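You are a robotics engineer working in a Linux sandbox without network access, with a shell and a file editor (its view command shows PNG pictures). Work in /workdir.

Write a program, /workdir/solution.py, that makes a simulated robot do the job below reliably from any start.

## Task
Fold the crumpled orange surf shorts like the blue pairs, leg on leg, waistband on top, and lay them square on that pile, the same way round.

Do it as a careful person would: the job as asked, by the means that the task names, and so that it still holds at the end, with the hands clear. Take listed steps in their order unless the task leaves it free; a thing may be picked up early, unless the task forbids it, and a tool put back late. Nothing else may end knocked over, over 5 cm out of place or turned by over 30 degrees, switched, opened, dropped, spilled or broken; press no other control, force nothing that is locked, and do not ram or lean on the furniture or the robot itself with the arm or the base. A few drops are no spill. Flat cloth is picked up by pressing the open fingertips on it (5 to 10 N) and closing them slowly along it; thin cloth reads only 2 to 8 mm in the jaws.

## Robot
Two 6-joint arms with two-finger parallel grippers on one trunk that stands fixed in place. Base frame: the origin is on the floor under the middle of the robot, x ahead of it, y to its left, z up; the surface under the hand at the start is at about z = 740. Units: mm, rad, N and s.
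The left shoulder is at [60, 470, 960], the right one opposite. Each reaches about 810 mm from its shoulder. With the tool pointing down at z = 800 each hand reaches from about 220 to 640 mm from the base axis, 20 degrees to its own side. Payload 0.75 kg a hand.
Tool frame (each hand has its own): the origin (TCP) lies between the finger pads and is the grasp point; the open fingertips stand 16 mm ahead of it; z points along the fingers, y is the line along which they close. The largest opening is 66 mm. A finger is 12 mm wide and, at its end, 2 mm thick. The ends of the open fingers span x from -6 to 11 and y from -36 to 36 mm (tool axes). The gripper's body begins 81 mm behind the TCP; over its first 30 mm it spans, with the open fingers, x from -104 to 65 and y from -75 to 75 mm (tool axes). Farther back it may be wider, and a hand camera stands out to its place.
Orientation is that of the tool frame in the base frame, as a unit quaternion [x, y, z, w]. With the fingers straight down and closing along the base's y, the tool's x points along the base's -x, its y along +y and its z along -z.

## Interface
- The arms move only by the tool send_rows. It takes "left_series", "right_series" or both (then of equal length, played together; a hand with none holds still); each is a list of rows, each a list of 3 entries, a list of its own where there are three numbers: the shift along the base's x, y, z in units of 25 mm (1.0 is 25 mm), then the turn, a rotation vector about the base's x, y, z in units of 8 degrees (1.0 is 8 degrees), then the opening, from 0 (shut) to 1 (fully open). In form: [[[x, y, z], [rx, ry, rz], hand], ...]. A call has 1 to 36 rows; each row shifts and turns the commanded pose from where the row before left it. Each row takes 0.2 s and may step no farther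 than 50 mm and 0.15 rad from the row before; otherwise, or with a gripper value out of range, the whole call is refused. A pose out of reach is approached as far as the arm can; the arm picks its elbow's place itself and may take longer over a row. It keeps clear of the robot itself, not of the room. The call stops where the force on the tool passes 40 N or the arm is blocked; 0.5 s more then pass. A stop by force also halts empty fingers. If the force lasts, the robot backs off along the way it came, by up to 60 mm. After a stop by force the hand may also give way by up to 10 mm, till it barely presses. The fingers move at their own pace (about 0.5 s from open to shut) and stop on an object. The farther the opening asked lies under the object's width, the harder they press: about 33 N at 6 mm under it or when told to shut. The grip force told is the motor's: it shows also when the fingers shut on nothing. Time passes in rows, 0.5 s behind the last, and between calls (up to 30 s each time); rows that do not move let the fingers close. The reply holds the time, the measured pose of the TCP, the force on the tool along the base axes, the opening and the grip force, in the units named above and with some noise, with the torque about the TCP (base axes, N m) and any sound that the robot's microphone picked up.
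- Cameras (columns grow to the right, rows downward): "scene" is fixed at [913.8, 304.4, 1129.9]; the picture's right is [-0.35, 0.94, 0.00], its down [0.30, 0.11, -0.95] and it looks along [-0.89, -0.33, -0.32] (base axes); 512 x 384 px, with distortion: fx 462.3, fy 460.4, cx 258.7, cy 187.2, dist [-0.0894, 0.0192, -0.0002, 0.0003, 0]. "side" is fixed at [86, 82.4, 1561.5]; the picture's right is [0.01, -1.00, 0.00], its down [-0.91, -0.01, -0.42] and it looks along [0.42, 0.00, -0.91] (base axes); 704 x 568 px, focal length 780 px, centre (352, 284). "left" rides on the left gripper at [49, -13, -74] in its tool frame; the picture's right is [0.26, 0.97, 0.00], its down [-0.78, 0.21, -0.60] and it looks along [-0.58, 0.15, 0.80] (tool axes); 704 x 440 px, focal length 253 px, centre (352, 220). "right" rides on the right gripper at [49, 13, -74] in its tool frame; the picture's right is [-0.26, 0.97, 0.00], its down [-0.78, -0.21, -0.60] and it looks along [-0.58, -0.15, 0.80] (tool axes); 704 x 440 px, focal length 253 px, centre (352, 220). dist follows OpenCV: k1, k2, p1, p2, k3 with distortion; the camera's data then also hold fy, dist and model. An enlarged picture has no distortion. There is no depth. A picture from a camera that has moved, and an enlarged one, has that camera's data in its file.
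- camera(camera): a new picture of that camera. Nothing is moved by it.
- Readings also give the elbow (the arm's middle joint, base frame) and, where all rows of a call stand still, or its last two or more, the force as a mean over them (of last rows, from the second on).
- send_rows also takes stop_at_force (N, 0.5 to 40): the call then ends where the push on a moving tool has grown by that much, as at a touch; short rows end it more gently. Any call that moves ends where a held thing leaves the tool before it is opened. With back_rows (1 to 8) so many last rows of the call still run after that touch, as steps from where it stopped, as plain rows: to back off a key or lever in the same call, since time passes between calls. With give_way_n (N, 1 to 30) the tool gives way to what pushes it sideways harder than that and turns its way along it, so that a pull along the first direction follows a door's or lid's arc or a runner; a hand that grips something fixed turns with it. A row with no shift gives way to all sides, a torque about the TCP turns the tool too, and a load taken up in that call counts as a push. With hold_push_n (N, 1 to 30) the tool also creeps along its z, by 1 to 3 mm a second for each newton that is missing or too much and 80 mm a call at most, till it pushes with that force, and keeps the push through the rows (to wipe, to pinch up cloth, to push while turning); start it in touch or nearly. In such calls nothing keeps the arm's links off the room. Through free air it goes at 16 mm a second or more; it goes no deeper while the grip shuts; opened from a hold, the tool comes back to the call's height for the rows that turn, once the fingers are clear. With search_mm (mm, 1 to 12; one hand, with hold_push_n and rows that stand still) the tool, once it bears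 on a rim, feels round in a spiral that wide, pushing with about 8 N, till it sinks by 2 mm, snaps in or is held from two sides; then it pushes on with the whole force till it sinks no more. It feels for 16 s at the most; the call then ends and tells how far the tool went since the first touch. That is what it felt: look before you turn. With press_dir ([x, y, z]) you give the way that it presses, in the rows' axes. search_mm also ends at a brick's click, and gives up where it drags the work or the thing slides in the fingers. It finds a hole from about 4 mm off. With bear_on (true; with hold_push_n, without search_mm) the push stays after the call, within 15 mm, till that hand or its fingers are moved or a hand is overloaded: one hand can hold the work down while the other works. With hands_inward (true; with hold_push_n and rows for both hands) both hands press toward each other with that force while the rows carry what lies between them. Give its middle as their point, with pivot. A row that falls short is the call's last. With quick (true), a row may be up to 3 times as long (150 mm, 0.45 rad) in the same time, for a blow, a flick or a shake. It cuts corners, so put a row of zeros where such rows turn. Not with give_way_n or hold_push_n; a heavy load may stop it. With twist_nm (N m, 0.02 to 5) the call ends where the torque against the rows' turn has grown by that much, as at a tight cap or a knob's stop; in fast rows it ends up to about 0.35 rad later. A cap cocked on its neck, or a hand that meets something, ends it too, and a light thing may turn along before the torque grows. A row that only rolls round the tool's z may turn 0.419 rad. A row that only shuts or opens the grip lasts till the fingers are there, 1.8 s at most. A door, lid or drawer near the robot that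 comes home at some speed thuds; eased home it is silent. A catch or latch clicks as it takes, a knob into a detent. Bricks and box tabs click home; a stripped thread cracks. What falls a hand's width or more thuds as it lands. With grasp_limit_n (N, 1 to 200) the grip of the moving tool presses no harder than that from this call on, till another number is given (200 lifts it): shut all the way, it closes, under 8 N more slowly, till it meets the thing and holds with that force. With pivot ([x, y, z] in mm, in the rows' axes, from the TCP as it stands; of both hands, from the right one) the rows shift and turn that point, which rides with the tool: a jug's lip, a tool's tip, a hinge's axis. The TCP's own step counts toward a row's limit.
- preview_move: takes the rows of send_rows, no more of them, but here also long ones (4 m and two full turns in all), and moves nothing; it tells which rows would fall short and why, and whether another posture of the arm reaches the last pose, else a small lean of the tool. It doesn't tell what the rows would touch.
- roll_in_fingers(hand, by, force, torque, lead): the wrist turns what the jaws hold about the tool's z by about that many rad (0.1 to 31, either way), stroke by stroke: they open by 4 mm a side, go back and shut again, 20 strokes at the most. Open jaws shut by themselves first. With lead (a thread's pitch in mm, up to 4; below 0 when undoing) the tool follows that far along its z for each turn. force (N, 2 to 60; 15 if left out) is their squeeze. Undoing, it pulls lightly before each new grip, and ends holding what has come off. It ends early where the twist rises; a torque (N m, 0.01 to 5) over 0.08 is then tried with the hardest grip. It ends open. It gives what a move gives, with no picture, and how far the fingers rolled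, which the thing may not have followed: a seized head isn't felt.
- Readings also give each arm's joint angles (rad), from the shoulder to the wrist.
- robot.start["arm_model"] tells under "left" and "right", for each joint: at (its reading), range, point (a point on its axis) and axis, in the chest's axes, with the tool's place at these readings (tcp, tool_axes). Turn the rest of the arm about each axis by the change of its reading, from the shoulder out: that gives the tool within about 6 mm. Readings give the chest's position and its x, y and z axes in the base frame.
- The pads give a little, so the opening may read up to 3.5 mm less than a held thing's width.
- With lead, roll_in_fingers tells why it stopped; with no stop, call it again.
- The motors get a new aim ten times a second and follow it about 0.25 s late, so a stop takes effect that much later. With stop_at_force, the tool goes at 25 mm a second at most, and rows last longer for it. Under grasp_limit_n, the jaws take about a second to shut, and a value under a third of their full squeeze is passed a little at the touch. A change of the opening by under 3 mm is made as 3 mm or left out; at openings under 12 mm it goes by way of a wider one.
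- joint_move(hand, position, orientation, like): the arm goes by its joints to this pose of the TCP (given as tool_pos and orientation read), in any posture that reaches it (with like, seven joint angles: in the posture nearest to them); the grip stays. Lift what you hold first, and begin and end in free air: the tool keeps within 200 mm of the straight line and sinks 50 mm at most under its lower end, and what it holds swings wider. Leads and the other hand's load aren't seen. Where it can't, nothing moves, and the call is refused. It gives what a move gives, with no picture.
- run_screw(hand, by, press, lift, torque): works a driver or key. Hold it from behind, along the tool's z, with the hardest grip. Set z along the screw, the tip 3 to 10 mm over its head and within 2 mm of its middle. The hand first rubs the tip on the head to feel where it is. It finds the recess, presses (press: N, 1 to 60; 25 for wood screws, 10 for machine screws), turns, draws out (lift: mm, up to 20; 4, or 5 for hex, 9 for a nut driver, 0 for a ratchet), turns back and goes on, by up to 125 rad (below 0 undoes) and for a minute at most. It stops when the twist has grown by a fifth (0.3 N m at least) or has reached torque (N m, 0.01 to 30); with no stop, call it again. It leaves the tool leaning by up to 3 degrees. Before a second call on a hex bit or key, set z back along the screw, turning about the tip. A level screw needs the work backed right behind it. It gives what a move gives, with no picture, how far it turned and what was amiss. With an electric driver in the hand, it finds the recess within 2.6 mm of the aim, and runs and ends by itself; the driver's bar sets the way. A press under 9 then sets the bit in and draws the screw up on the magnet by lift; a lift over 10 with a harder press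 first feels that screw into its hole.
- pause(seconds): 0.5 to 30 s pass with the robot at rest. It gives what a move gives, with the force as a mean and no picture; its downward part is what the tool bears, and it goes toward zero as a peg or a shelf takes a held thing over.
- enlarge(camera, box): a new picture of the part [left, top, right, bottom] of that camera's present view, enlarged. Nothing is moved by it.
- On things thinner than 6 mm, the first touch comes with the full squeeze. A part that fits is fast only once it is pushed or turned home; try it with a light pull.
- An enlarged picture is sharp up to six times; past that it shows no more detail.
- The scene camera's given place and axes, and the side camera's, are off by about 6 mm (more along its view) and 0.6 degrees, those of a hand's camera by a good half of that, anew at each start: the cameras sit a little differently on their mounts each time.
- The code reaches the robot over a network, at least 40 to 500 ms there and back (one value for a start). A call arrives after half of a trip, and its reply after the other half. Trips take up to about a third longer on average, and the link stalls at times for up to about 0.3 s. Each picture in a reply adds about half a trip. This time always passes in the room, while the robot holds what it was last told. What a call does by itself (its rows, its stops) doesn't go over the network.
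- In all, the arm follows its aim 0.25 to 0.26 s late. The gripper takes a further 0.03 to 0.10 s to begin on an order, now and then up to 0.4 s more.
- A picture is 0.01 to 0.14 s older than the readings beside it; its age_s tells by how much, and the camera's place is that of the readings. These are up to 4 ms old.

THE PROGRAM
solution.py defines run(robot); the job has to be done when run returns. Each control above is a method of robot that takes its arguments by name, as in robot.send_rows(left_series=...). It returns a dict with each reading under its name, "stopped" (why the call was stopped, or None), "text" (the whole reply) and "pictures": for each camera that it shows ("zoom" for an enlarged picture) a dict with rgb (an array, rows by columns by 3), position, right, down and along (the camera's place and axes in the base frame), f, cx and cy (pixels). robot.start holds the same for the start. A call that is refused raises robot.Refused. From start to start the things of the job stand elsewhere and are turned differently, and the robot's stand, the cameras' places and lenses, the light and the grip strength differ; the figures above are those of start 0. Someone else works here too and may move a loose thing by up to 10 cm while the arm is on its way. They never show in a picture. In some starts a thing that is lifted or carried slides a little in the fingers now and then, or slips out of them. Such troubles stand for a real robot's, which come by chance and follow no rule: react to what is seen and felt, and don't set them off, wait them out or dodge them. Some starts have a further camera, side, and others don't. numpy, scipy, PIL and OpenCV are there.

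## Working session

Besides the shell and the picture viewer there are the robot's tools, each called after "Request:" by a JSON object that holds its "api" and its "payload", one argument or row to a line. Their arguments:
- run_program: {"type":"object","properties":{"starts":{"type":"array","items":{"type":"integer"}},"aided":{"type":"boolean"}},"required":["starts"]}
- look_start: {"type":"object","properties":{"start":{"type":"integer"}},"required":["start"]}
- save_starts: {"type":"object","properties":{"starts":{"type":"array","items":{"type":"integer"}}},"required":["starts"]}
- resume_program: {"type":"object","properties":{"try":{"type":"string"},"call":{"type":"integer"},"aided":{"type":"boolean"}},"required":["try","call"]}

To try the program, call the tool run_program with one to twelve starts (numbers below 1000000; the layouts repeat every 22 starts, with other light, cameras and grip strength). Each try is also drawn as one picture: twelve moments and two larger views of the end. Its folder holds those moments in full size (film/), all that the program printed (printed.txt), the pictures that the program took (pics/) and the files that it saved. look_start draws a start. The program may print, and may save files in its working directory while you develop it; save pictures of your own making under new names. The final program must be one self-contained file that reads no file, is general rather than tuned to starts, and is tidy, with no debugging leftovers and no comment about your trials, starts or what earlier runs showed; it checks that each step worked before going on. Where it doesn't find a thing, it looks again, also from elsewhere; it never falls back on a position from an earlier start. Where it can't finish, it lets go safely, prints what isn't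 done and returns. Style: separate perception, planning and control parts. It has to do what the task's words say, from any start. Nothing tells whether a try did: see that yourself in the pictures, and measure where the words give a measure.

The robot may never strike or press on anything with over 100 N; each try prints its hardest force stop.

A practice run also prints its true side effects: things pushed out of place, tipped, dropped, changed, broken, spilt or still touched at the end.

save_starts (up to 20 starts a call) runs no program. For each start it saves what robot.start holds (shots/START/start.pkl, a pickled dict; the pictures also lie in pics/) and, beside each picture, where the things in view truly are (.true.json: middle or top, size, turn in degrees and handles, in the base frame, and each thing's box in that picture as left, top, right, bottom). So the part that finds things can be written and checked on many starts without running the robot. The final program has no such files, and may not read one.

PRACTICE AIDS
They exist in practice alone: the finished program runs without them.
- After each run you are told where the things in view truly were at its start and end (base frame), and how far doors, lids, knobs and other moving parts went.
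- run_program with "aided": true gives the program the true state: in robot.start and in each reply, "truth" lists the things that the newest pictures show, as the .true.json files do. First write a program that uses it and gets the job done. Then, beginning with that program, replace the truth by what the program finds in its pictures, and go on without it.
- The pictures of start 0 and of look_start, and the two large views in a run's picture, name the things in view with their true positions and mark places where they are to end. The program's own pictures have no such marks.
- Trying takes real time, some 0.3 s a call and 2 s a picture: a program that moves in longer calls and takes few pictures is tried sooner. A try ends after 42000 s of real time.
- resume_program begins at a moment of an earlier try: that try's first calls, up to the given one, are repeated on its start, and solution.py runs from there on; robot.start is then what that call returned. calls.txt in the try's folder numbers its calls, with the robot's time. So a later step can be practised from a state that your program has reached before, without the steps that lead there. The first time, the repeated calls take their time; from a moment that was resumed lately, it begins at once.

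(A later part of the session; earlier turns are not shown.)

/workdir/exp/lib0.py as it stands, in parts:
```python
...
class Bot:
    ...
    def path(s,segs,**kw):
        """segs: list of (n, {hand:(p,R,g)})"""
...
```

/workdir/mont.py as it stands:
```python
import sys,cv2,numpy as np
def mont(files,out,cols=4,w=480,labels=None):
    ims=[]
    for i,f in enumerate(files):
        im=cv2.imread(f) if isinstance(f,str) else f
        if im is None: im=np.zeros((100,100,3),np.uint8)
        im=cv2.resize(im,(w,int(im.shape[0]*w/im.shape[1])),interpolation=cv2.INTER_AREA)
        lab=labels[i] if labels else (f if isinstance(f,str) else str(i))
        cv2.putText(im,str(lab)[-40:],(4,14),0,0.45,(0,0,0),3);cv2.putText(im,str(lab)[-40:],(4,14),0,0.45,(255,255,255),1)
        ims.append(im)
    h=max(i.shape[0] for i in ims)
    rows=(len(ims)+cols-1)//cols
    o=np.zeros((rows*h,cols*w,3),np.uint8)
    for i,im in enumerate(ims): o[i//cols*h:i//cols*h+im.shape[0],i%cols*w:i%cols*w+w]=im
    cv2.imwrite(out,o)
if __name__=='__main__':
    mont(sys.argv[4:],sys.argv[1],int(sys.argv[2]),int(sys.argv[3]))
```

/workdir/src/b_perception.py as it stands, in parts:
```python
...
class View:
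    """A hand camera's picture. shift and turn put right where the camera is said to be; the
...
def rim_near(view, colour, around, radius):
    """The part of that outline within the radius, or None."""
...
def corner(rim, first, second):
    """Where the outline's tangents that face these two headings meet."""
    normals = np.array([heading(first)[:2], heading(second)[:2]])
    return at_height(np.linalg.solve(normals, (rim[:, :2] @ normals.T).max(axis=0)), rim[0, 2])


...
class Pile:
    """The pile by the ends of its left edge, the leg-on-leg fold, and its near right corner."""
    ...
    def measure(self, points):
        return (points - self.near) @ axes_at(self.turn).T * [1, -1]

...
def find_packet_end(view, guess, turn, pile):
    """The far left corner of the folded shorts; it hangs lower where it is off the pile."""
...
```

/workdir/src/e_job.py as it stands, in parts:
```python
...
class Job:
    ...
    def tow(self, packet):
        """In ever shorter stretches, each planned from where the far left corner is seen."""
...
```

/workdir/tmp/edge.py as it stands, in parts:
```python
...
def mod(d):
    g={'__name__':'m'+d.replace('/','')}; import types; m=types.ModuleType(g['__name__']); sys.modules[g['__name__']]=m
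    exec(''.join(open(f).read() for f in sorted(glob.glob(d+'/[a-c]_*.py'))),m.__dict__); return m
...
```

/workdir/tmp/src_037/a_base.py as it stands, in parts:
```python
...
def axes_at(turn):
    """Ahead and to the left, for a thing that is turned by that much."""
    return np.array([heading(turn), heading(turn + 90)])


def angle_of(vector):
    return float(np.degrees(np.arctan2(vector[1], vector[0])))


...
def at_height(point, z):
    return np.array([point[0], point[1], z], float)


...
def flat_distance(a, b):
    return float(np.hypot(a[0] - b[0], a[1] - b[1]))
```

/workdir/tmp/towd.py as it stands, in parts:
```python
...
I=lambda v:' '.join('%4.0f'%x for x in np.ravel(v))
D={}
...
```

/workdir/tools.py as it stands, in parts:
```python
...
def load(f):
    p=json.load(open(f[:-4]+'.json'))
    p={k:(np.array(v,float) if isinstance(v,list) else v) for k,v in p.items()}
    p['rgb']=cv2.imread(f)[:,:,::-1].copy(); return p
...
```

```bash
cd /workdir; python tmp/towd.py 'runs/03[78]_start*' >/dev/null; cat > tmp/towp.py <<'E'
import sys; sys.path.insert(0,'.'); sys.path.insert(0,'tmp')
from tools import *
from edge import mod
import pickle
M=mod('src'); D=pickle.load(open('tmp/tow.pkl','rb')); I=lambda v:' '.join('%4.0f'%x for x in np.ravel(v)); ims=[];labs=[]
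for R,d in D.items():
    if R.endswith('037_start6'): continue
    pile=M.Pile(**d['pile']); print(R); g=d['rows'][0]['g']; turn=50; 
    for i,r in enumerate(d['rows']):
        if not r['f']: continue
        v=M.View(load(r['f']),d['m'],d['turn'],pile.near[0]-42); q=r['q']; m=pile.measure(q)
        K=q[np.argmin(m[:,0]+.3*m[:,1]*(m[:,0]<60)+(m[:,1]>200)*500)]; turn=M.angle_of(r['neck']-K)
        e=M.find_packet_end(v,r['neck'],turn,pile)
        rim=M.rim_near(v,M.orange,M.at_height(K,785),75); k=None if rim is None else M.corner(rim,turn+90,turn+180)
        r['K'],r['N'],r['Kt']=k,e,K
        F=M.axes_at(turn)*[[1],[-1]]
        if k is not None and e is not None: print('  g',I(pile.measure(r['g'])),'K',I(pile.measure(k)),'N',I(pile.measure(e)),'| err K',I(F@(k-K)),'N',I(F@(e-r['neck'])),'| turn %3.0f %3.0f'%(turn-pile.turn,M.angle_of(e-k)-pile.turn),'len %.0f'%M.flat_distance(k,e),'grip',I(F@(r['g']-k)))
        else: print('  none',k is None,e is None)
pickle.dump(D,open('tmp/tow2.pkl','wb'))
E
python tmp/towp.py
```

```text
runs/037_start1
  g  191  224 K   30   87 N  230  -99 | err K   -9   -7 N   -9  -13 | turn  42  43 len 273 grip   29  210
  g  111  244 K    8   58 N  276  -44 | err K   -8   -7 N    1   -7 | turn  21  21 len 287 grip   30  210
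  g   72  229 K    4   31 N  294  -19 | err K   -6   -9 N    9   -8 | turn  10  10 len 294 grip   32  207
  g   49  222 K    4   15 N  296   -1 | err K   -5  -10 N   11   -8 | turn   4   3 len 292 grip   32  209
  g   32  209 K    6    2 N  298   10 | err K   -5  -10 N   12   -8 | turn  -1  -2 len 293 grip   31  206
  g   30  208 K    5    0 N  297   11 | err K   -5  -11 N   10   -8 | turn  -2  -2 len 292 grip   31  207
  g   30  208 K    5    0 N  298   12 | err K   -5  -11 N   11   -8 | turn  -2  -2 len 293 grip   31  207
  g   30  208 K    6    0 N  298   13 | err K   -5  -10 N   11   -8 | turn  -2  -3 len 293 grip   32  207
runs/037_start15
  g  183  231 K   39   85 N  209 -100 | err K   -9    7 N  -22  -22 | turn  41  47 len 251 grip   14  205
  g  107  250 K   21   63 N  246  -49 | err K   -5    8 N  -17  -16 | turn  21  26 len 251 grip   13  206
  g   66  240 K   14   38 N  262  -31 | err K  -12   13 N  -13  -12 | turn  10  16 len 257 grip   15  208
  g   26  222 K   11   16 N  279   -7 | err K  -10   12 N   -3  -10 | turn   0   5 len 269 grip   14  206
  g    7  210 K   13    2 N  284    8 | err K   -9   11 N    2  -10 | turn  -6  -1 len 272 grip   14  208
  g   -4  200 K   14   -6 N  285   17 | err K  -10   10 N    1   -8 | turn  -9  -5 len 272 grip   13  207
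  g   17  219 K   12    5 N  284   15 | err K    3    5 N    2  -10 | turn  -5  -2 len 272 grip   25  213
  g    4  207 K    8    2 N  284   15 | err K   -3    5 N    2  -10 | turn  -6  -3 len 277 grip   17  204
runs/037_start19
  g  211  224 K   30  107 N  217  -97 | err K  -27   -3 N   -9   12 | turn  50  48 len 277 grip   25  214
  g  127  249 K    4   78 N  248  -53 | err K  -25   -1 N   -9   -2 | turn  28  28 len 277 grip   28  209
  g   82  238 K   -4   54 N  269  -36 | err K  -25    2 N   -3   -0 | turn  18  18 len 287 grip   26  201
  g   58  232 K   -8   40 N  283  -20 | err K  -24    1 N   10    1 | turn  12  12 len 297 grip   26  201
  g   36  220 K   -8   25 N  286   -5 | err K  -22    3 N   10   -0 | turn   5   6 len 295 grip   26  198
  g   18  207 K   -7   11 N  289    9 | err K  -22    3 N   11    2 | turn   0   1 len 297 grip   24  196
  g   29  221 K  -10   18 N  287    7 | err K  -22   -2 N   11   -1 | turn   2   2 len 297 grip   31  205
  g   14  206 K  -10   11 N  287    9 | err K  -21    1 N   11   -1 | turn   0   0 len 297 grip   24  194
runs/037_start4
  g  191  221 K   22   70 N  244  -84 | err K   -1  -18 N   -8   -9 | turn  37  35 len 270 grip   44  222
  g  114  239 K   13   43 N  295  -30 | err K    1  -19 N    8   -9 | turn  16  14 len 292 grip   42  217
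  g   74  225 K   12   20 N  305   -0 | err K    2  -18 N   12   -8 | turn   6   4 len 293 grip   41  209
  g   38  203 K   17   -9 N  311   28 | err K    2  -19 N   17   -7 | turn  -5  -7 len 297 grip   40  210
runs/037_start7
  g  171  239 K   28   75 N  224  -93 | err K   -8   -0 N  -22  -13 | turn  38  40 len 258 grip   14  218
  g  100  257 K   12   57 N  263  -55 | err K   -5    2 N   -6  -15 | turn  20  24 len 274 grip   12  219
  g   63  244 K    8   40 N  274  -43 | err K   -4    5 N   -3  -15 | turn  13  17 len 278 grip    6  212
  g   59  249 K    6   37 N  278  -40 | err K   -4    4 N    2  -15 | turn  12  16 len 283 grip    9  219
  g   23  231 K    3   18 N  289  -18 | err K   -2    3 N    9  -17 | turn   3   7 len 288 grip    8  215
  g   21  235 K    2   16 N  287  -15 | err K   -3    3 N    8  -17 | turn   2   6 len 287 grip   10  219
  g   15  238 K   -1   16 N  284   -8 | err K   -2    3 N    7  -16 | turn   1   5 len 286 grip   12  222
  g  -12  219 K   -2    5 N  284    8 | err K   -1    5 N    7  -17 | turn  -5  -1 len 286 grip    8  215
runs/037_start9
  g  192  233 K   20   71 N  220  -93 | err K  -20   -4 N   -8   -9 | turn  38  39 len 259 grip   35  234
  g  110  249 K    4   46 N  258  -45 | err K  -18   -1 N    1   -6 | turn  19  20 len 270 grip   36  226
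  g   70  236 K   -0   31 N  270  -27 | err K  -19    4 N    6   -3 | turn  11  12 len 276 grip   31  215
  g   49  231 K   -2   20 N  277  -13 | err K  -17    4 N   13   -4 | turn   5   7 len 280 grip   32  214
  g   27  219 K   -3    7 N  277   -1 | err K  -19    4 N   11   -6 | turn  -0   2 len 280 grip   32  211
  g   28  219 K   -3    7 N  277   -1 | err K  -18    5 N   11   -6 | turn  -1   2 len 279 grip   32  212
  g   28  219 K   -3    7 N  277   -1 | err K  -18    5 N   11   -6 | turn  -1   2 len 280 grip   33  212
  g   27  222 K   -1    4 N  276    4 | err K  -16    3 N   11   -5 | turn  -2  -0 len 278 grip   35  217
runs/038_start1
  g  184  233 K   26   65 N  231  -86 | err K   -4   -8 N   -7  -12 | turn  36  36 len 254 grip   30  228
  g  108  249 K   12   43 N  268  -36 | err K   -4   -5 N    0   -6 | turn  17  17 len 267 grip   32  225
  g   69  238 K   10   22 N  280  -15 | err K   -3   -5 N    5   -5 | turn   8   8 len 272 grip   29  223
  g   30  220 K   11   -1 N  280    9 | err K   -4   -5 N    2   -7 | turn  -3  -2 len 269 grip   30  221
runs/038_start11
  g  201  217 K   19   88 N  205 -115 | err K  -13  -13 N   -5  -15 | turn  47  47 len 275 grip   30  221
  g  117  245 K   -6   69 N  247  -67 | err K  -14   -7 N    0  -11 | turn  28  28 len 288 grip   28  213
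  g   72  234 K  -16   41 N  258  -45 | err K  -14   -9 N   -4  -12 | turn  17  17 len 287 grip   28  211
  g   49  225 K  -20   25 N  261  -33 | err K  -14   -9 N   -4  -10 | turn  11  12 len 287 grip   27  209
  g   16  214 K  -26    5 N  270  -13 | err K  -14   -7 N    9   -8 | turn   3   3 len 297 grip   30  211
  g   -8  199 K  -27  -12 N  273    4 | err K  -14   -9 N   15  -10 | turn  -3  -3 len 301 grip   31  209
  g   14  220 K  -34    2 N  271    1 | err K  -12  -11 N   15  -12 | turn   0   0 len 305 grip   48  218
runs/038_start13
  g  185  237 K   43   73 N  261  -62 | err K  -11    9 N    3    3 | turn  31  32 len 256 grip   39  214
  g  111  233 K   33   30 N  292  -28 | err K   -7   10 N    9    3 | turn  11  13 len 265 grip   36  214
  g   73  215 K   33    3 N  305   -8 | err K   -5    5 N   17    2 | turn   2   2 len 272 grip   34  213
  g   33  189 K   42  -34 N  313   20 | err K   -3    1 N   25    1 | turn -11 -11 len 276 grip   35  220
  g   30  208 K   28  -17 N  300   22 | err K    0    1 N   27    0 | turn  -8  -8 len 275 grip   35  222
  g   34  213 K   25  -10 N  296   20 | err K    2    2 N   25   -1 | turn  -7  -6 len 273 grip   36  220
runs/038_start14
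  g  191  230 K   49   75 N  264  -70 | err K   -9    4 N   -2    1 | turn  34  34 len 259 grip   32  208
  g  113  223 K   39   25 N  292  -31 | err K   -5    3 N   -5   -1 | turn  12  12 len 259 grip   32  209
  g   51  185 K   48  -28 N  322   11 | err K   -2    1 N   11    1 | turn  -8  -8 len 276 grip   33  211
  g    1  133 K  -21  139 N  215  -40 | err K   26  -44 N  -45 -114 | turn  23  37 len 296 grip   22    3
  g    9  169 K   36  -47 N  316   47 | err K   -4   -1 N   28   -0 | turn -18 -18 len 295 grip   42  213
  g   19  190 K   24  -32 N  305   39 | err K   -3   -3 N   25   -0 | turn -14 -14 len 290 grip   47  217
  g   34  209 K   15  -15 N  298   32 | err K   -1   -5 N   23    0 | turn  -8 -10 len 287 grip   51  219
runs/038_start15
  g  181  232 K   33   69 N  232  -84 | err K   -5    5 N  -13  -21 | turn  32  37 len 251 grip   41  217
  g  107  248 K   22   45 N  273  -34 | err K   -2    6 N   -2  -18 | turn  12  17 len 263 grip   40  217
  g   68  235 K   21   22 N  286   -9 | err K   -1    5 N    3  -17 | turn   2   7 len 267 grip   40  214
  g   29  216 K   23   -3 N  288   17 | err K   -1    5 N    3  -17 | turn  -9  -4 len 266 grip   41  215
runs/038_start19
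  g  212  213 K   40   69 N  224 -109 | err K  -11   -5 N   -9   -2 | turn  45  44 len 256 grip   21  224
  g  132  247 K   27   59 N  263  -46 | err K  -11    0 N   -7   -2 | turn  23  24 len 259 grip   22  214
  g   85  234 K   23   39 N  288  -21 | err K  -10    2 N   -0   -1 | turn  12  13 len 271 grip   19  203
  g   62  224 K   24   24 N  294   -3 | err K   -9    2 N    3   -1 | turn   5   6 len 272 grip   20  202
  g   38  209 K   25    8 N  300   13 | err K   -9   -0 N    7   -2 | turn  -1  -1 len 275 grip   18  200
runs/038_start21
  g  175  240 K   55   49 N  282  -60 | err K   -8    7 N  -13    2 | turn  24  26 len 252 grip   30  224
  g  101  222 K   53   -1 N  286  -26 | err K   -7    1 N  -31   -1 | turn   6   6 len 235 grip   25  227
  g   19  159 K   21  147 N  202  -39 | err K   56  -30 N  -78 -112 | turn  27  46 len 259 grip   -8    9
  g    6  185 K   41  -47 N  310   34 | err K   -7    2 N    9    7 | turn -16 -17 len 281 grip   29  233
  g   26  222 K   23  -18 N  294   24 | err K   -1   -0 N    8    5 | turn  -8  -9 len 275 grip   35  238
runs/038_start3
  g  227  206 K   44   72 N  229 -125 | err K  -16    0 N   -5   -6 | turn  46  47 len 269 grip   32  224
  g  140  244 K   30   57 N  287  -51 | err K  -14    6 N    3   -2 | turn  21  23 len 279 grip   35  215
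  g   91  226 K   25   27 N  304  -25 | err K  -14    5 N    4    1 | turn  10  10 len 284 grip   32  208
  g   66  222 K   24   12 N  315   -1 | err K  -12    4 N   13    0 | turn   2   3 len 291 grip   35  211
  g   41  207 K   26   -4 N  323   20 | err K  -14    6 N   21    1 | turn  -6  -5 len 297 grip   36  208
runs/038_start6
  g  223  193 K   31   52 N  247 -111 | err K   -4  -16 N    4    7 | turn  42  37 len 271 grip   49  234
  g  139  236 K   25   42 N  295  -31 | err K   -1   -9 N   11    9 | turn  19  15 len 280 grip   46  221
  g   92  219 K   24   16 N  322    6 | err K    1   -9 N   29   13 | turn   6   2 len 298 grip   45  209
  g   70  205 K   27   -1 N  327   21 | err K    2   -9 N   34   11 | turn  -0  -4 len 301 grip   44  205
  g   47  191 K   33  -18 N  331   39 | err K    4   -8 N   39   10 | turn  -7 -11 len 303 grip   40  205
  g   47  191 K   33  -18 N  331   39 | err K    4   -9 N   39    9 | turn  -8 -11 len 303 grip   41  206
  g   47  191 K   33  -18 N  331   39 | err K    4   -9 N   39    9 | turn  -8 -11 len 303 grip   41  206
runs/038_start7
  g  181  232 K   44   69 N  240  -80 | err K   -6    3 N  -15  -19 | turn  32  37 len 246 grip   31  211
  g  105  244 K   35   36 N  281  -32 | err K   -3    3 N  -11  -19 | turn  11  16 len 256 grip   30  216
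  g   67  229 K   36   13 N  292   -9 | err K   -2    4 N  -10  -18 | turn   0   5 len 257 grip   30  216
  g   26  207 K   38  -11 N  298   24 | err K   -3    4 N   -5  -14 | turn -12  -8 len 262 grip   33  216
runs/038_start9
  g  211  202 K   37   68 N  209 -116 | err K   -7   -8 N  -12  -13 | turn  46  47 len 252 grip   26  218
  g  123  233 K   15   51 N  253  -54 | err K   -5   -3 N   -4   -8 | turn  23  24 len 260 grip   28  209
  g   75  220 K    8   28 N  270  -36 | err K   -5    0 N    2   -3 | turn  13  14 len 270 grip   23  202
  g   52  212 K    4   15 N  279  -21 | err K   -5    0 N    9   -2 | turn   7   7 len 277 grip   24  201
  g   28  202 K    2    2 N  279   -5 | err K   -4   -0 N   11   -5 | turn   1   1 len 277 grip   24  200
  g   22  201 K    3   -2 N  277   -1 | err K   -2   -0 N    9   -6 | turn  -1  -0 len 274 grip   25  203
  g   11  190 K   -1   -8 N  276    2 | err K   -4   -0 N    9   -6 | turn  -3  -2 len 276 grip   23  198
```

```bash
cd /workdir && wc -l src/*.py && cat src/a_base.py src/b_perception.py
```

```text
   59 src/a_base.py
  346 src/b_perception.py
  402 src/c_planning.py
  182 src/d_control.py
  244 src/e_job.py
 1233 total
"""Fold the orange surf shorts leg on leg, then across, and lay them on the blue pile.

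1. The left hand takes the middle of the waistband and the right hand both inner hems. Lifted
   so, the shorts fall leg on leg, and they are drawn out flat on the table.
2. One hand holds them down while the other wipes the legs smooth.
3. Both hands take them across the hips and lay them down legs first, aslant on the pile.
4. The right hand tows them square onto the pile, while the left hand's camera watches.

Lengths are in mm and angles in degrees, in the base frame.
"""
import re
from dataclasses import dataclass, field, replace
from typing import Callable

import cv2
import numpy as np
from scipy.optimize import least_squares
from scipy.spatial.transform import Rotation

LEFT, RIGHT = "left", "right"
HANDS = (LEFT, RIGHT)
SHOULDER = {LEFT: np.array([60.0, 470, 960]), RIGHT: np.array([60.0, -470, 960])}
TABLE = 740.0
TIP = 16.0  # from the TCP to the fingertips
WRIST = 215.7  # from the wrist to the fingertips
UP = np.array([0.0, 0, 1])


class Failed(Exception):
    """A step did not work; the message says what is not done."""


def heading(angle):
    return np.array([np.cos(np.radians(angle)), np.sin(np.radians(angle)), 0.0])


def axes_at(turn):
    """Ahead and to the left, for a thing that is turned by that much."""
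    return np.array([heading(turn), heading(turn + 90)])


def angle_of(vector):
    return float(np.degrees(np.arctan2(vector[1], vector[0])))


def wrap(angle, centre=0.0):
    return (angle - centre + 180) % 360 - 180 + centre


def at_height(point, z):
    return np.array([point[0], point[1], z], float)


def offset(point, turn, ahead, left, z):
    return at_height(point + ahead * heading(turn) + left * heading(turn + 90), z)


def flat_distance(a, b):
    return float(np.hypot(a[0] - b[0], a[1] - b[1]))


# ---------------------------------------------------------------------------- perception

# The open fingertips in the left camera's picture (the right one's is its mirror image): the
# corner's usual pixel, its depth, the outline around it and a pixel that closes the outline.
FINGERTIPS = (
    ((270, 146), 92.7, [(-28, 3), (0, 0), (-1, 24), (-14, 46)], (-70, 70)),
    ((436, 187), 103.0, [(28, 20), (0, 0), (-11, 20), (-7, 42)], (60, 90)),
)


class View:
    """A hand camera's picture. shift and turn put right where the camera is said to be; the
    table's near edge is expected at x = edge."""

    def __init__(self, picture, shift=np.zeros(3), turn=np.eye(3), edge=-np.inf):
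        axes = np.array([picture[name] for name in ("right", "down", "along")], float)
        self.rgb = np.asarray(picture["rgb"])
        self.position = np.array(picture["position"]) + shift @ axes
        self.axes = axes @ turn.T
        self.edge = edge
        self.focal = picture["f"]
        self.centre = np.array([picture["cx"], picture["cy"]]) - 0.5

    def pixels(self, points):
        local = (np.asarray(points) - self.position) @ self.axes.T
        return self.centre + self.focal * local[..., :2] / np.maximum(local[..., 2:], 1)

    def points(self, pixels, z):
        """Where the rays through these pixels meet the level z."""
        rays = np.c_[(pixels - self.centre) / self.focal, np.ones(len(pixels))] @ self.axes
        return self.position + rays * (z - self.position[2]) / np.minimum(rays[:, 2:], -0.05)

    def on_table(self, colour, least):
        """The pixels of that colour, but for specks under `least` wide, and their places."""
        mask = cv2.morphologyEx(colour(self.rgb).astype(np.uint8), cv2.MORPH_OPEN, np.ones((least, least)))
        v, u = np.nonzero(mask)
        return (v, u), self.points(np.c_[u, v], TABLE)

    def near_edge(self, y):
        """Where the wood begins at these y; where it is hidden, a little short of the guess."""
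        places = self.on_table(wood, 5)[1]
        places = places[np.abs(places[:, 0] - self.edge + 5) < 40]
        if not len(places):
            return self.edge - 18
        places = places[np.argsort(places[:, 0])]
        strips, first = np.unique(np.round(places[:, 1] / 20), return_index=True)
        return np.interp(y, 20 * strips, places[first, 0])

    def patches(self, colour):
        """Labels the patches of that colour on the table; the floor tiles are orange too."""
        pixels, places = self.on_table(colour, 3)
        mask = np.zeros(self.rgb.shape[:2], np.uint8)
        mask[pixels] = places[:, 0] > self.near_edge(places[:, 1]) + 1
        return cv2.connectedComponents(mask, connectivity=4)[1]

    def turn_onto(self, seen, true):
        """The turn of the camera that brings the points as seen onto their true places."""
        rays = [np.asarray(points) - self.position for points in (true, seen)]
        rays = [ray / np.linalg.norm(ray, axis=1, keepdims=True) for ray in rays]
        return Rotation.align_vectors(*rays)[0].as_matrix()


def mount_shift(hand, pictures):
    """How far a hand's camera sits off its mount, in its own axes, told by the fingertips."""
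    light = np.log(np.max([np.asarray(p["rgb"]).max(axis=2) for p in pictures], axis=0) + 25.0)
    light = light.astype(np.float32)[:, ::1 if hand == LEFT else -1]
    focal, centre = pictures[0]["f"], np.array([pictures[0]["cx"], pictures[0]["cy"]])
    rows, sides = [], []
    for (u, v), depth, line, closing in FINGERTIPS:
        inside, band = np.zeros((2, 121, 121), np.uint8)
        cv2.fillPoly(inside, [np.array(line + [closing]) + 60], 1)
        cv2.polylines(band, [np.array(line) + 60], False, 1, 6)
        bright, dark = band * (1 - inside), band * inside
        kernel = (bright / bright.sum() - dark / dark.sum()).astype(np.float32)
        score = cv2.matchTemplate(light[v - 88:v + 89, u - 88:u + 89].copy(), kernel, cv2.TM_CCORR)
        offset = np.array(np.unravel_index(score.argmax(), score.shape))[::-1] - 28
        slope = ((u, v) + offset - centre) / focal
        rows += [[1, 0, -slope[0]], [0, 1, -slope[1]]]
        sides += list(-offset * depth / focal)
    shift = np.linalg.lstsq(np.array(rows), np.array(sides), rcond=None)[0]
    return shift * [1 if hand == LEFT else -1, 1, 1]


def channels(rgb):
    return np.moveaxis(cv2.GaussianBlur(rgb, (3, 3), 0).astype(np.float32) + 1, 2, 0)


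def paleness(red, green, blue_):
    """The share of green in each pixel, against the share that it has in the wood."""
    ratio = green / red
    tan = ratio[(ratio > 0.62) & (ratio < 0.95) & (red > 80) & (blue_ < 0.9 * green)]
    return ratio / (np.median(tan) if tan.size > 1000 else 0.75)


def orange(rgb):
    """Pixels much redder than the wood; sunlit cloth, whose red is clipped, looks paler."""
    red, green, blue_ = channels(rgb)
    return (paleness(red, green, blue_) < 0.77 + 0.13 * np.clip((red - 240) / 15, 0, 1)) & (red > 75)


def wood(rgb):
    red, green, blue_ = channels(rgb)
    return (np.abs(paleness(red, green, blue_) - 1) < 0.09) & (red > 75) & (red < 245) & (blue_ < 0.9 * green)


def blue(rgb):
    red, green, blue_ = channels(rgb)
    return (blue_ > 1.45 * red) & (blue_ > 1.15 * green) & (blue_ > 45)


def outline(view, colour, around, radius):
    """The outline, at the height of `around`, of the patch of that colour that lies there."""
    labels = view.patches(colour)
    grid = np.mgrid[-1:1:41j, -1:1:41j, 0:0:1j].reshape(3, -1).T
    u, v = view.pixels(around + radius * grid[np.linalg.norm(grid, axis=1) < 1]).astype(int).T
    within = (u >= 0) & (u < labels.shape[1]) & (v >= 0) & (v < labels.shape[0])
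    votes = np.bincount(labels[v[within], u[within]], minlength=2)[1:]
    if votes.max() < 15:
        return None
    patch = (labels == 1 + votes.argmax()).astype(np.uint8)
    rim = max(cv2.findContours(patch, cv2.RETR_EXTERNAL, cv2.CHAIN_APPROX_NONE)[0], key=len)
    return view.points(rim[:, 0].astype(float), around[2])


def rim_near(view, colour, around, radius):
    """The part of that outline within the radius, or None."""
    rim = outline(view, colour, around, radius)
    if rim is None:
        return None
    rim = rim[np.linalg.norm(rim - around, axis=1) < radius]
    return rim if len(rim) > 15 else None


def corner(rim, first, second):
    """Where the outline's tangents that face these two headings meet."""
    normals = np.array([heading(first)[:2], heading(second)[:2]])
    return at_height(np.linalg.solve(normals, (rim[:, :2] @ normals.T).max(axis=0)), rim[0, 2])


def farthest(rim, angle):
    return rim[np.argmax(rim @ heading(angle))]


def area(rim):
    return cv2.contourArea(rim[:, :2].astype(np.float32))


@dataclass(frozen=True)
class Landmark:
    """A corner of a coloured thing: the headings that its two sides face, and its height."""

    colour: Callable
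    faces: tuple
    z: float

    def on(self, rim, turn):
        return corner(rim, self.faces[0] + turn, self.faces[1] + turn)

    def overall(self, view, around, turn):
        """The corner of the whole patch that lies around there."""
        rim = outline(view, self.colour, at_height(around, self.z), 220)
        return None if rim is None else self.on(rim, turn)

    def close_up(self, view, guess, turn):
        """The corner near the guess; the search follows it a little way."""
        seen = None
        for radius in (140, 70, 70):
            rim = rim_near(view, self.colour, at_height(guess, self.z), radius)
            if rim is not None:
                guess = seen = self.on(rim, turn)
        return seen


WAIST_TIP = Landmark(orange, (60, 120), 761)
HEM_TIPS = Landmark(orange, (160, 210), 751)
FOLD_END = Landmark(orange, (90, 180), 752)
BAND_END = Landmark(orange, (20, 90), 755)
HEM_END = Landmark(orange, (5, -85), 750)
PILE_NEAR = Landmark(blue, (90, 180), 764)
PILE_FAR = Landmark(blue, (0, 90), 770)
PILE_HIP = Landmark(blue, (180, 258), 764)
PACKET_END = Landmark(orange, (15, 90), 786)


@dataclass(frozen=True)
class Heap:
    """The crumpled shorts: the waistband points to the left and the hems to the robot."""

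    waist: np.ndarray
    hems: np.ndarray

    @property
    def turn(self):
        return angle_of(self.waist - self.hems) - 53


def find_heap(view, around):
    rims = [outline(view, orange, at_height(around, mark.z), 200) for mark in (WAIST_TIP, HEM_TIPS)]
    if any(rim is None for rim in rims) or not 30e3 < area(rims[0]) < 110e3:
        return None
    turn = 0.0
    for _ in range(4):
        heap = Heap(WAIST_TIP.on(rims[0], turn), HEM_TIPS.on(rims[1], turn))
        turn = heap.turn
    return heap


# The corner where the waistband is doubled over, seen from above in the heap's own axes: the
# fold, the tip and the band's upper edge; and some points around it that have to be cloth.
BAND_CORNER = np.array([(-22, -30), (-11, -15), (0, 0), (8, -2), (18, -9), (27, -23)], float)
BAND_CLOTH = np.array([(0, -5), (0, -15), (12, -15), (-8, -17), (-28, 5), (-15, 5)], float)
BAND_HEIGHT = 33.0


def find_band_corner(view, guess, turn, reach):
    """Fits that corner to the picture's edges, within reach of the guess and at its height."""
    margin, count = 80, 4 * reach + 1  # in cells of half a millimetre
    steps = np.arange(-2 * reach - margin, 2 * reach + margin + 1) / 2
    places = guess + np.stack(np.meshgrid(steps, steps, indexing="ij"), -1) @ axes_at(turn)
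    plan = cv2.remap(view.rgb, view.pixels(places).astype(np.float32), None, cv2.INTER_LINEAR,
                     borderMode=cv2.BORDER_REPLICATE)
    light = cv2.GaussianBlur(np.log(plan + 20.0), (0, 0), 1.2)
    slope = np.stack(np.gradient(light, axis=(0, 1)), -1)

    def mean_at(values, points):
        cells = np.round(2 * points + margin).astype(int)
        return np.mean([values[i:i + count, j:j + count] for i, j in cells], axis=0)

    score = 0.0
    for a, b in zip(BAND_CORNER, BAND_CORNER[1:]):
        normal = np.array([a[1] - b[1], b[0] - a[0]]) / flat_distance(a, b)
        contrast = np.minimum(np.linalg.norm(slope @ normal, axis=2), 0.08)
        score += flat_distance(a, b) * mean_at(contrast, np.linspace(a, b, 15))
    score *= mean_at(orange(plan), BAND_CLOTH) ** 2
    i, j = np.unravel_index(score.argmax(), score.shape)
    return places[i + margin, j + margin] if score.max() > 3 else None


@dataclass(frozen=True)
class Half:
    """The shorts leg on leg, waistband to the left, the fold toward the robot: the waistband's
    ends at the fold and away from it, and the outer corner of the hems."""

    fold_end: np.ndarray
    band_end: np.ndarray
    hem_end: np.ndarray

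    @classmethod
    def expected_at(cls, fold_end):
        return cls(fold_end, fold_end + [185, 0, 0], fold_end + [255, -455, 0])

    @property
    def turn(self):
        return angle_of(self.hem_end - self.fold_end) + 57.5

    @property
    def side(self):
        return flat_distance(self.band_end, self.hem_end)

    @property
    def in_shape(self):
        return (140 < flat_distance(self.fold_end, self.band_end) < 225 and 380 < self.side < 540
                and 470 < flat_distance(self.fold_end, self.hem_end) < 620)

    def place(self, down, out, z):
        """The point that far down from the waistband and that far out from the fold."""
        return offset(self.fold_end, self.turn, out, -down, z)

    def moved(self, shift):
        return Half(self.fold_end + shift, self.band_end + shift, self.hem_end + shift)


def edge_point(view, guess, facing):
    """Where the cloth's edge crosses the line that runs through the guess along that heading."""
    rim = rim_near(view, orange, guess, 75)
    if rim is None:
        return None
    rim = rim[np.abs((rim - guess) @ heading(facing + 90)) < 10]
    return guess + ((rim - guess) @ heading(facing)).max() * heading(facing) if len(rim) else None


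PILE_SIZE = (278.0, 317.0)
PILE_HIP_ACROSS = 280.0


@dataclass(frozen=True)
class Pile:
    """The pile by the ends of its left edge, the leg-on-leg fold, and its near right corner."""

    near: np.ndarray
    far: np.ndarray
    hip: np.ndarray

    @property
    def turn(self):
        return angle_of(self.far - self.near)

    @property
    def hip_error(self):
        """How far off the right hand reads at that corner, turned as it is when it tows."""
        return self.hip - self.place(0, PILE_HIP_ACROSS, self.hip[2])

    def place(self, along, across, z):
        """The point that far along the left edge and that far to the right of it."""
        return offset(self.near, self.turn, along, -across, z)

    def measure(self, points):
        return (points - self.near) @ axes_at(self.turn).T * [1, -1]

    def moved(self, shift):
        return Pile(self.near + shift, self.far + shift, self.hip + shift)


def find_pile(view, around):
    marks = (PILE_NEAR, PILE_FAR, PILE_HIP)
    rims = [outline(view, blue, at_height(around, mark.z), 220) for mark in marks]
    if any(rim is None for rim in rims) or area(rims[0]) < 35e3:
        return None
    turn = 0.0
    for _ in range(4):
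        pile = Pile(*[mark.on(rim, turn) for mark, rim in zip(marks, rims)])
        turn = pile.turn
    return pile


def find_packet_end(view, guess, turn, pile):
    """The far left corner of the folded shorts; it hangs lower where it is off the pile."""
    for radius in (110, 70):
        z = np.interp(pile.measure(guess)[1], [-60, -35, 0], [762, 778, 790])
        rim = rim_near(view, orange, at_height(guess, z), radius)
        if rim is None:
            return None
        guess = PACKET_END.on(rim[np.linalg.norm(rim - farthest(rim, turn + 50), axis=1) < 55], turn)
    return guess


def overhang(view, pile):
    """How far the folded shorts reach out over each edge of the pile, or None."""
    low, high = (outline(view, orange, pile.place(130, 140, z), 100) for z in (787, 805))
    if low is None or high is None:
        return None
    along, across = pile.measure(low).T
    return {"near": -along.min(), "far": pile.measure(high)[:, 0].max() - PILE_SIZE[0],
            "left": -across.min(), "right": across.max() - PILE_SIZE[1]}
```

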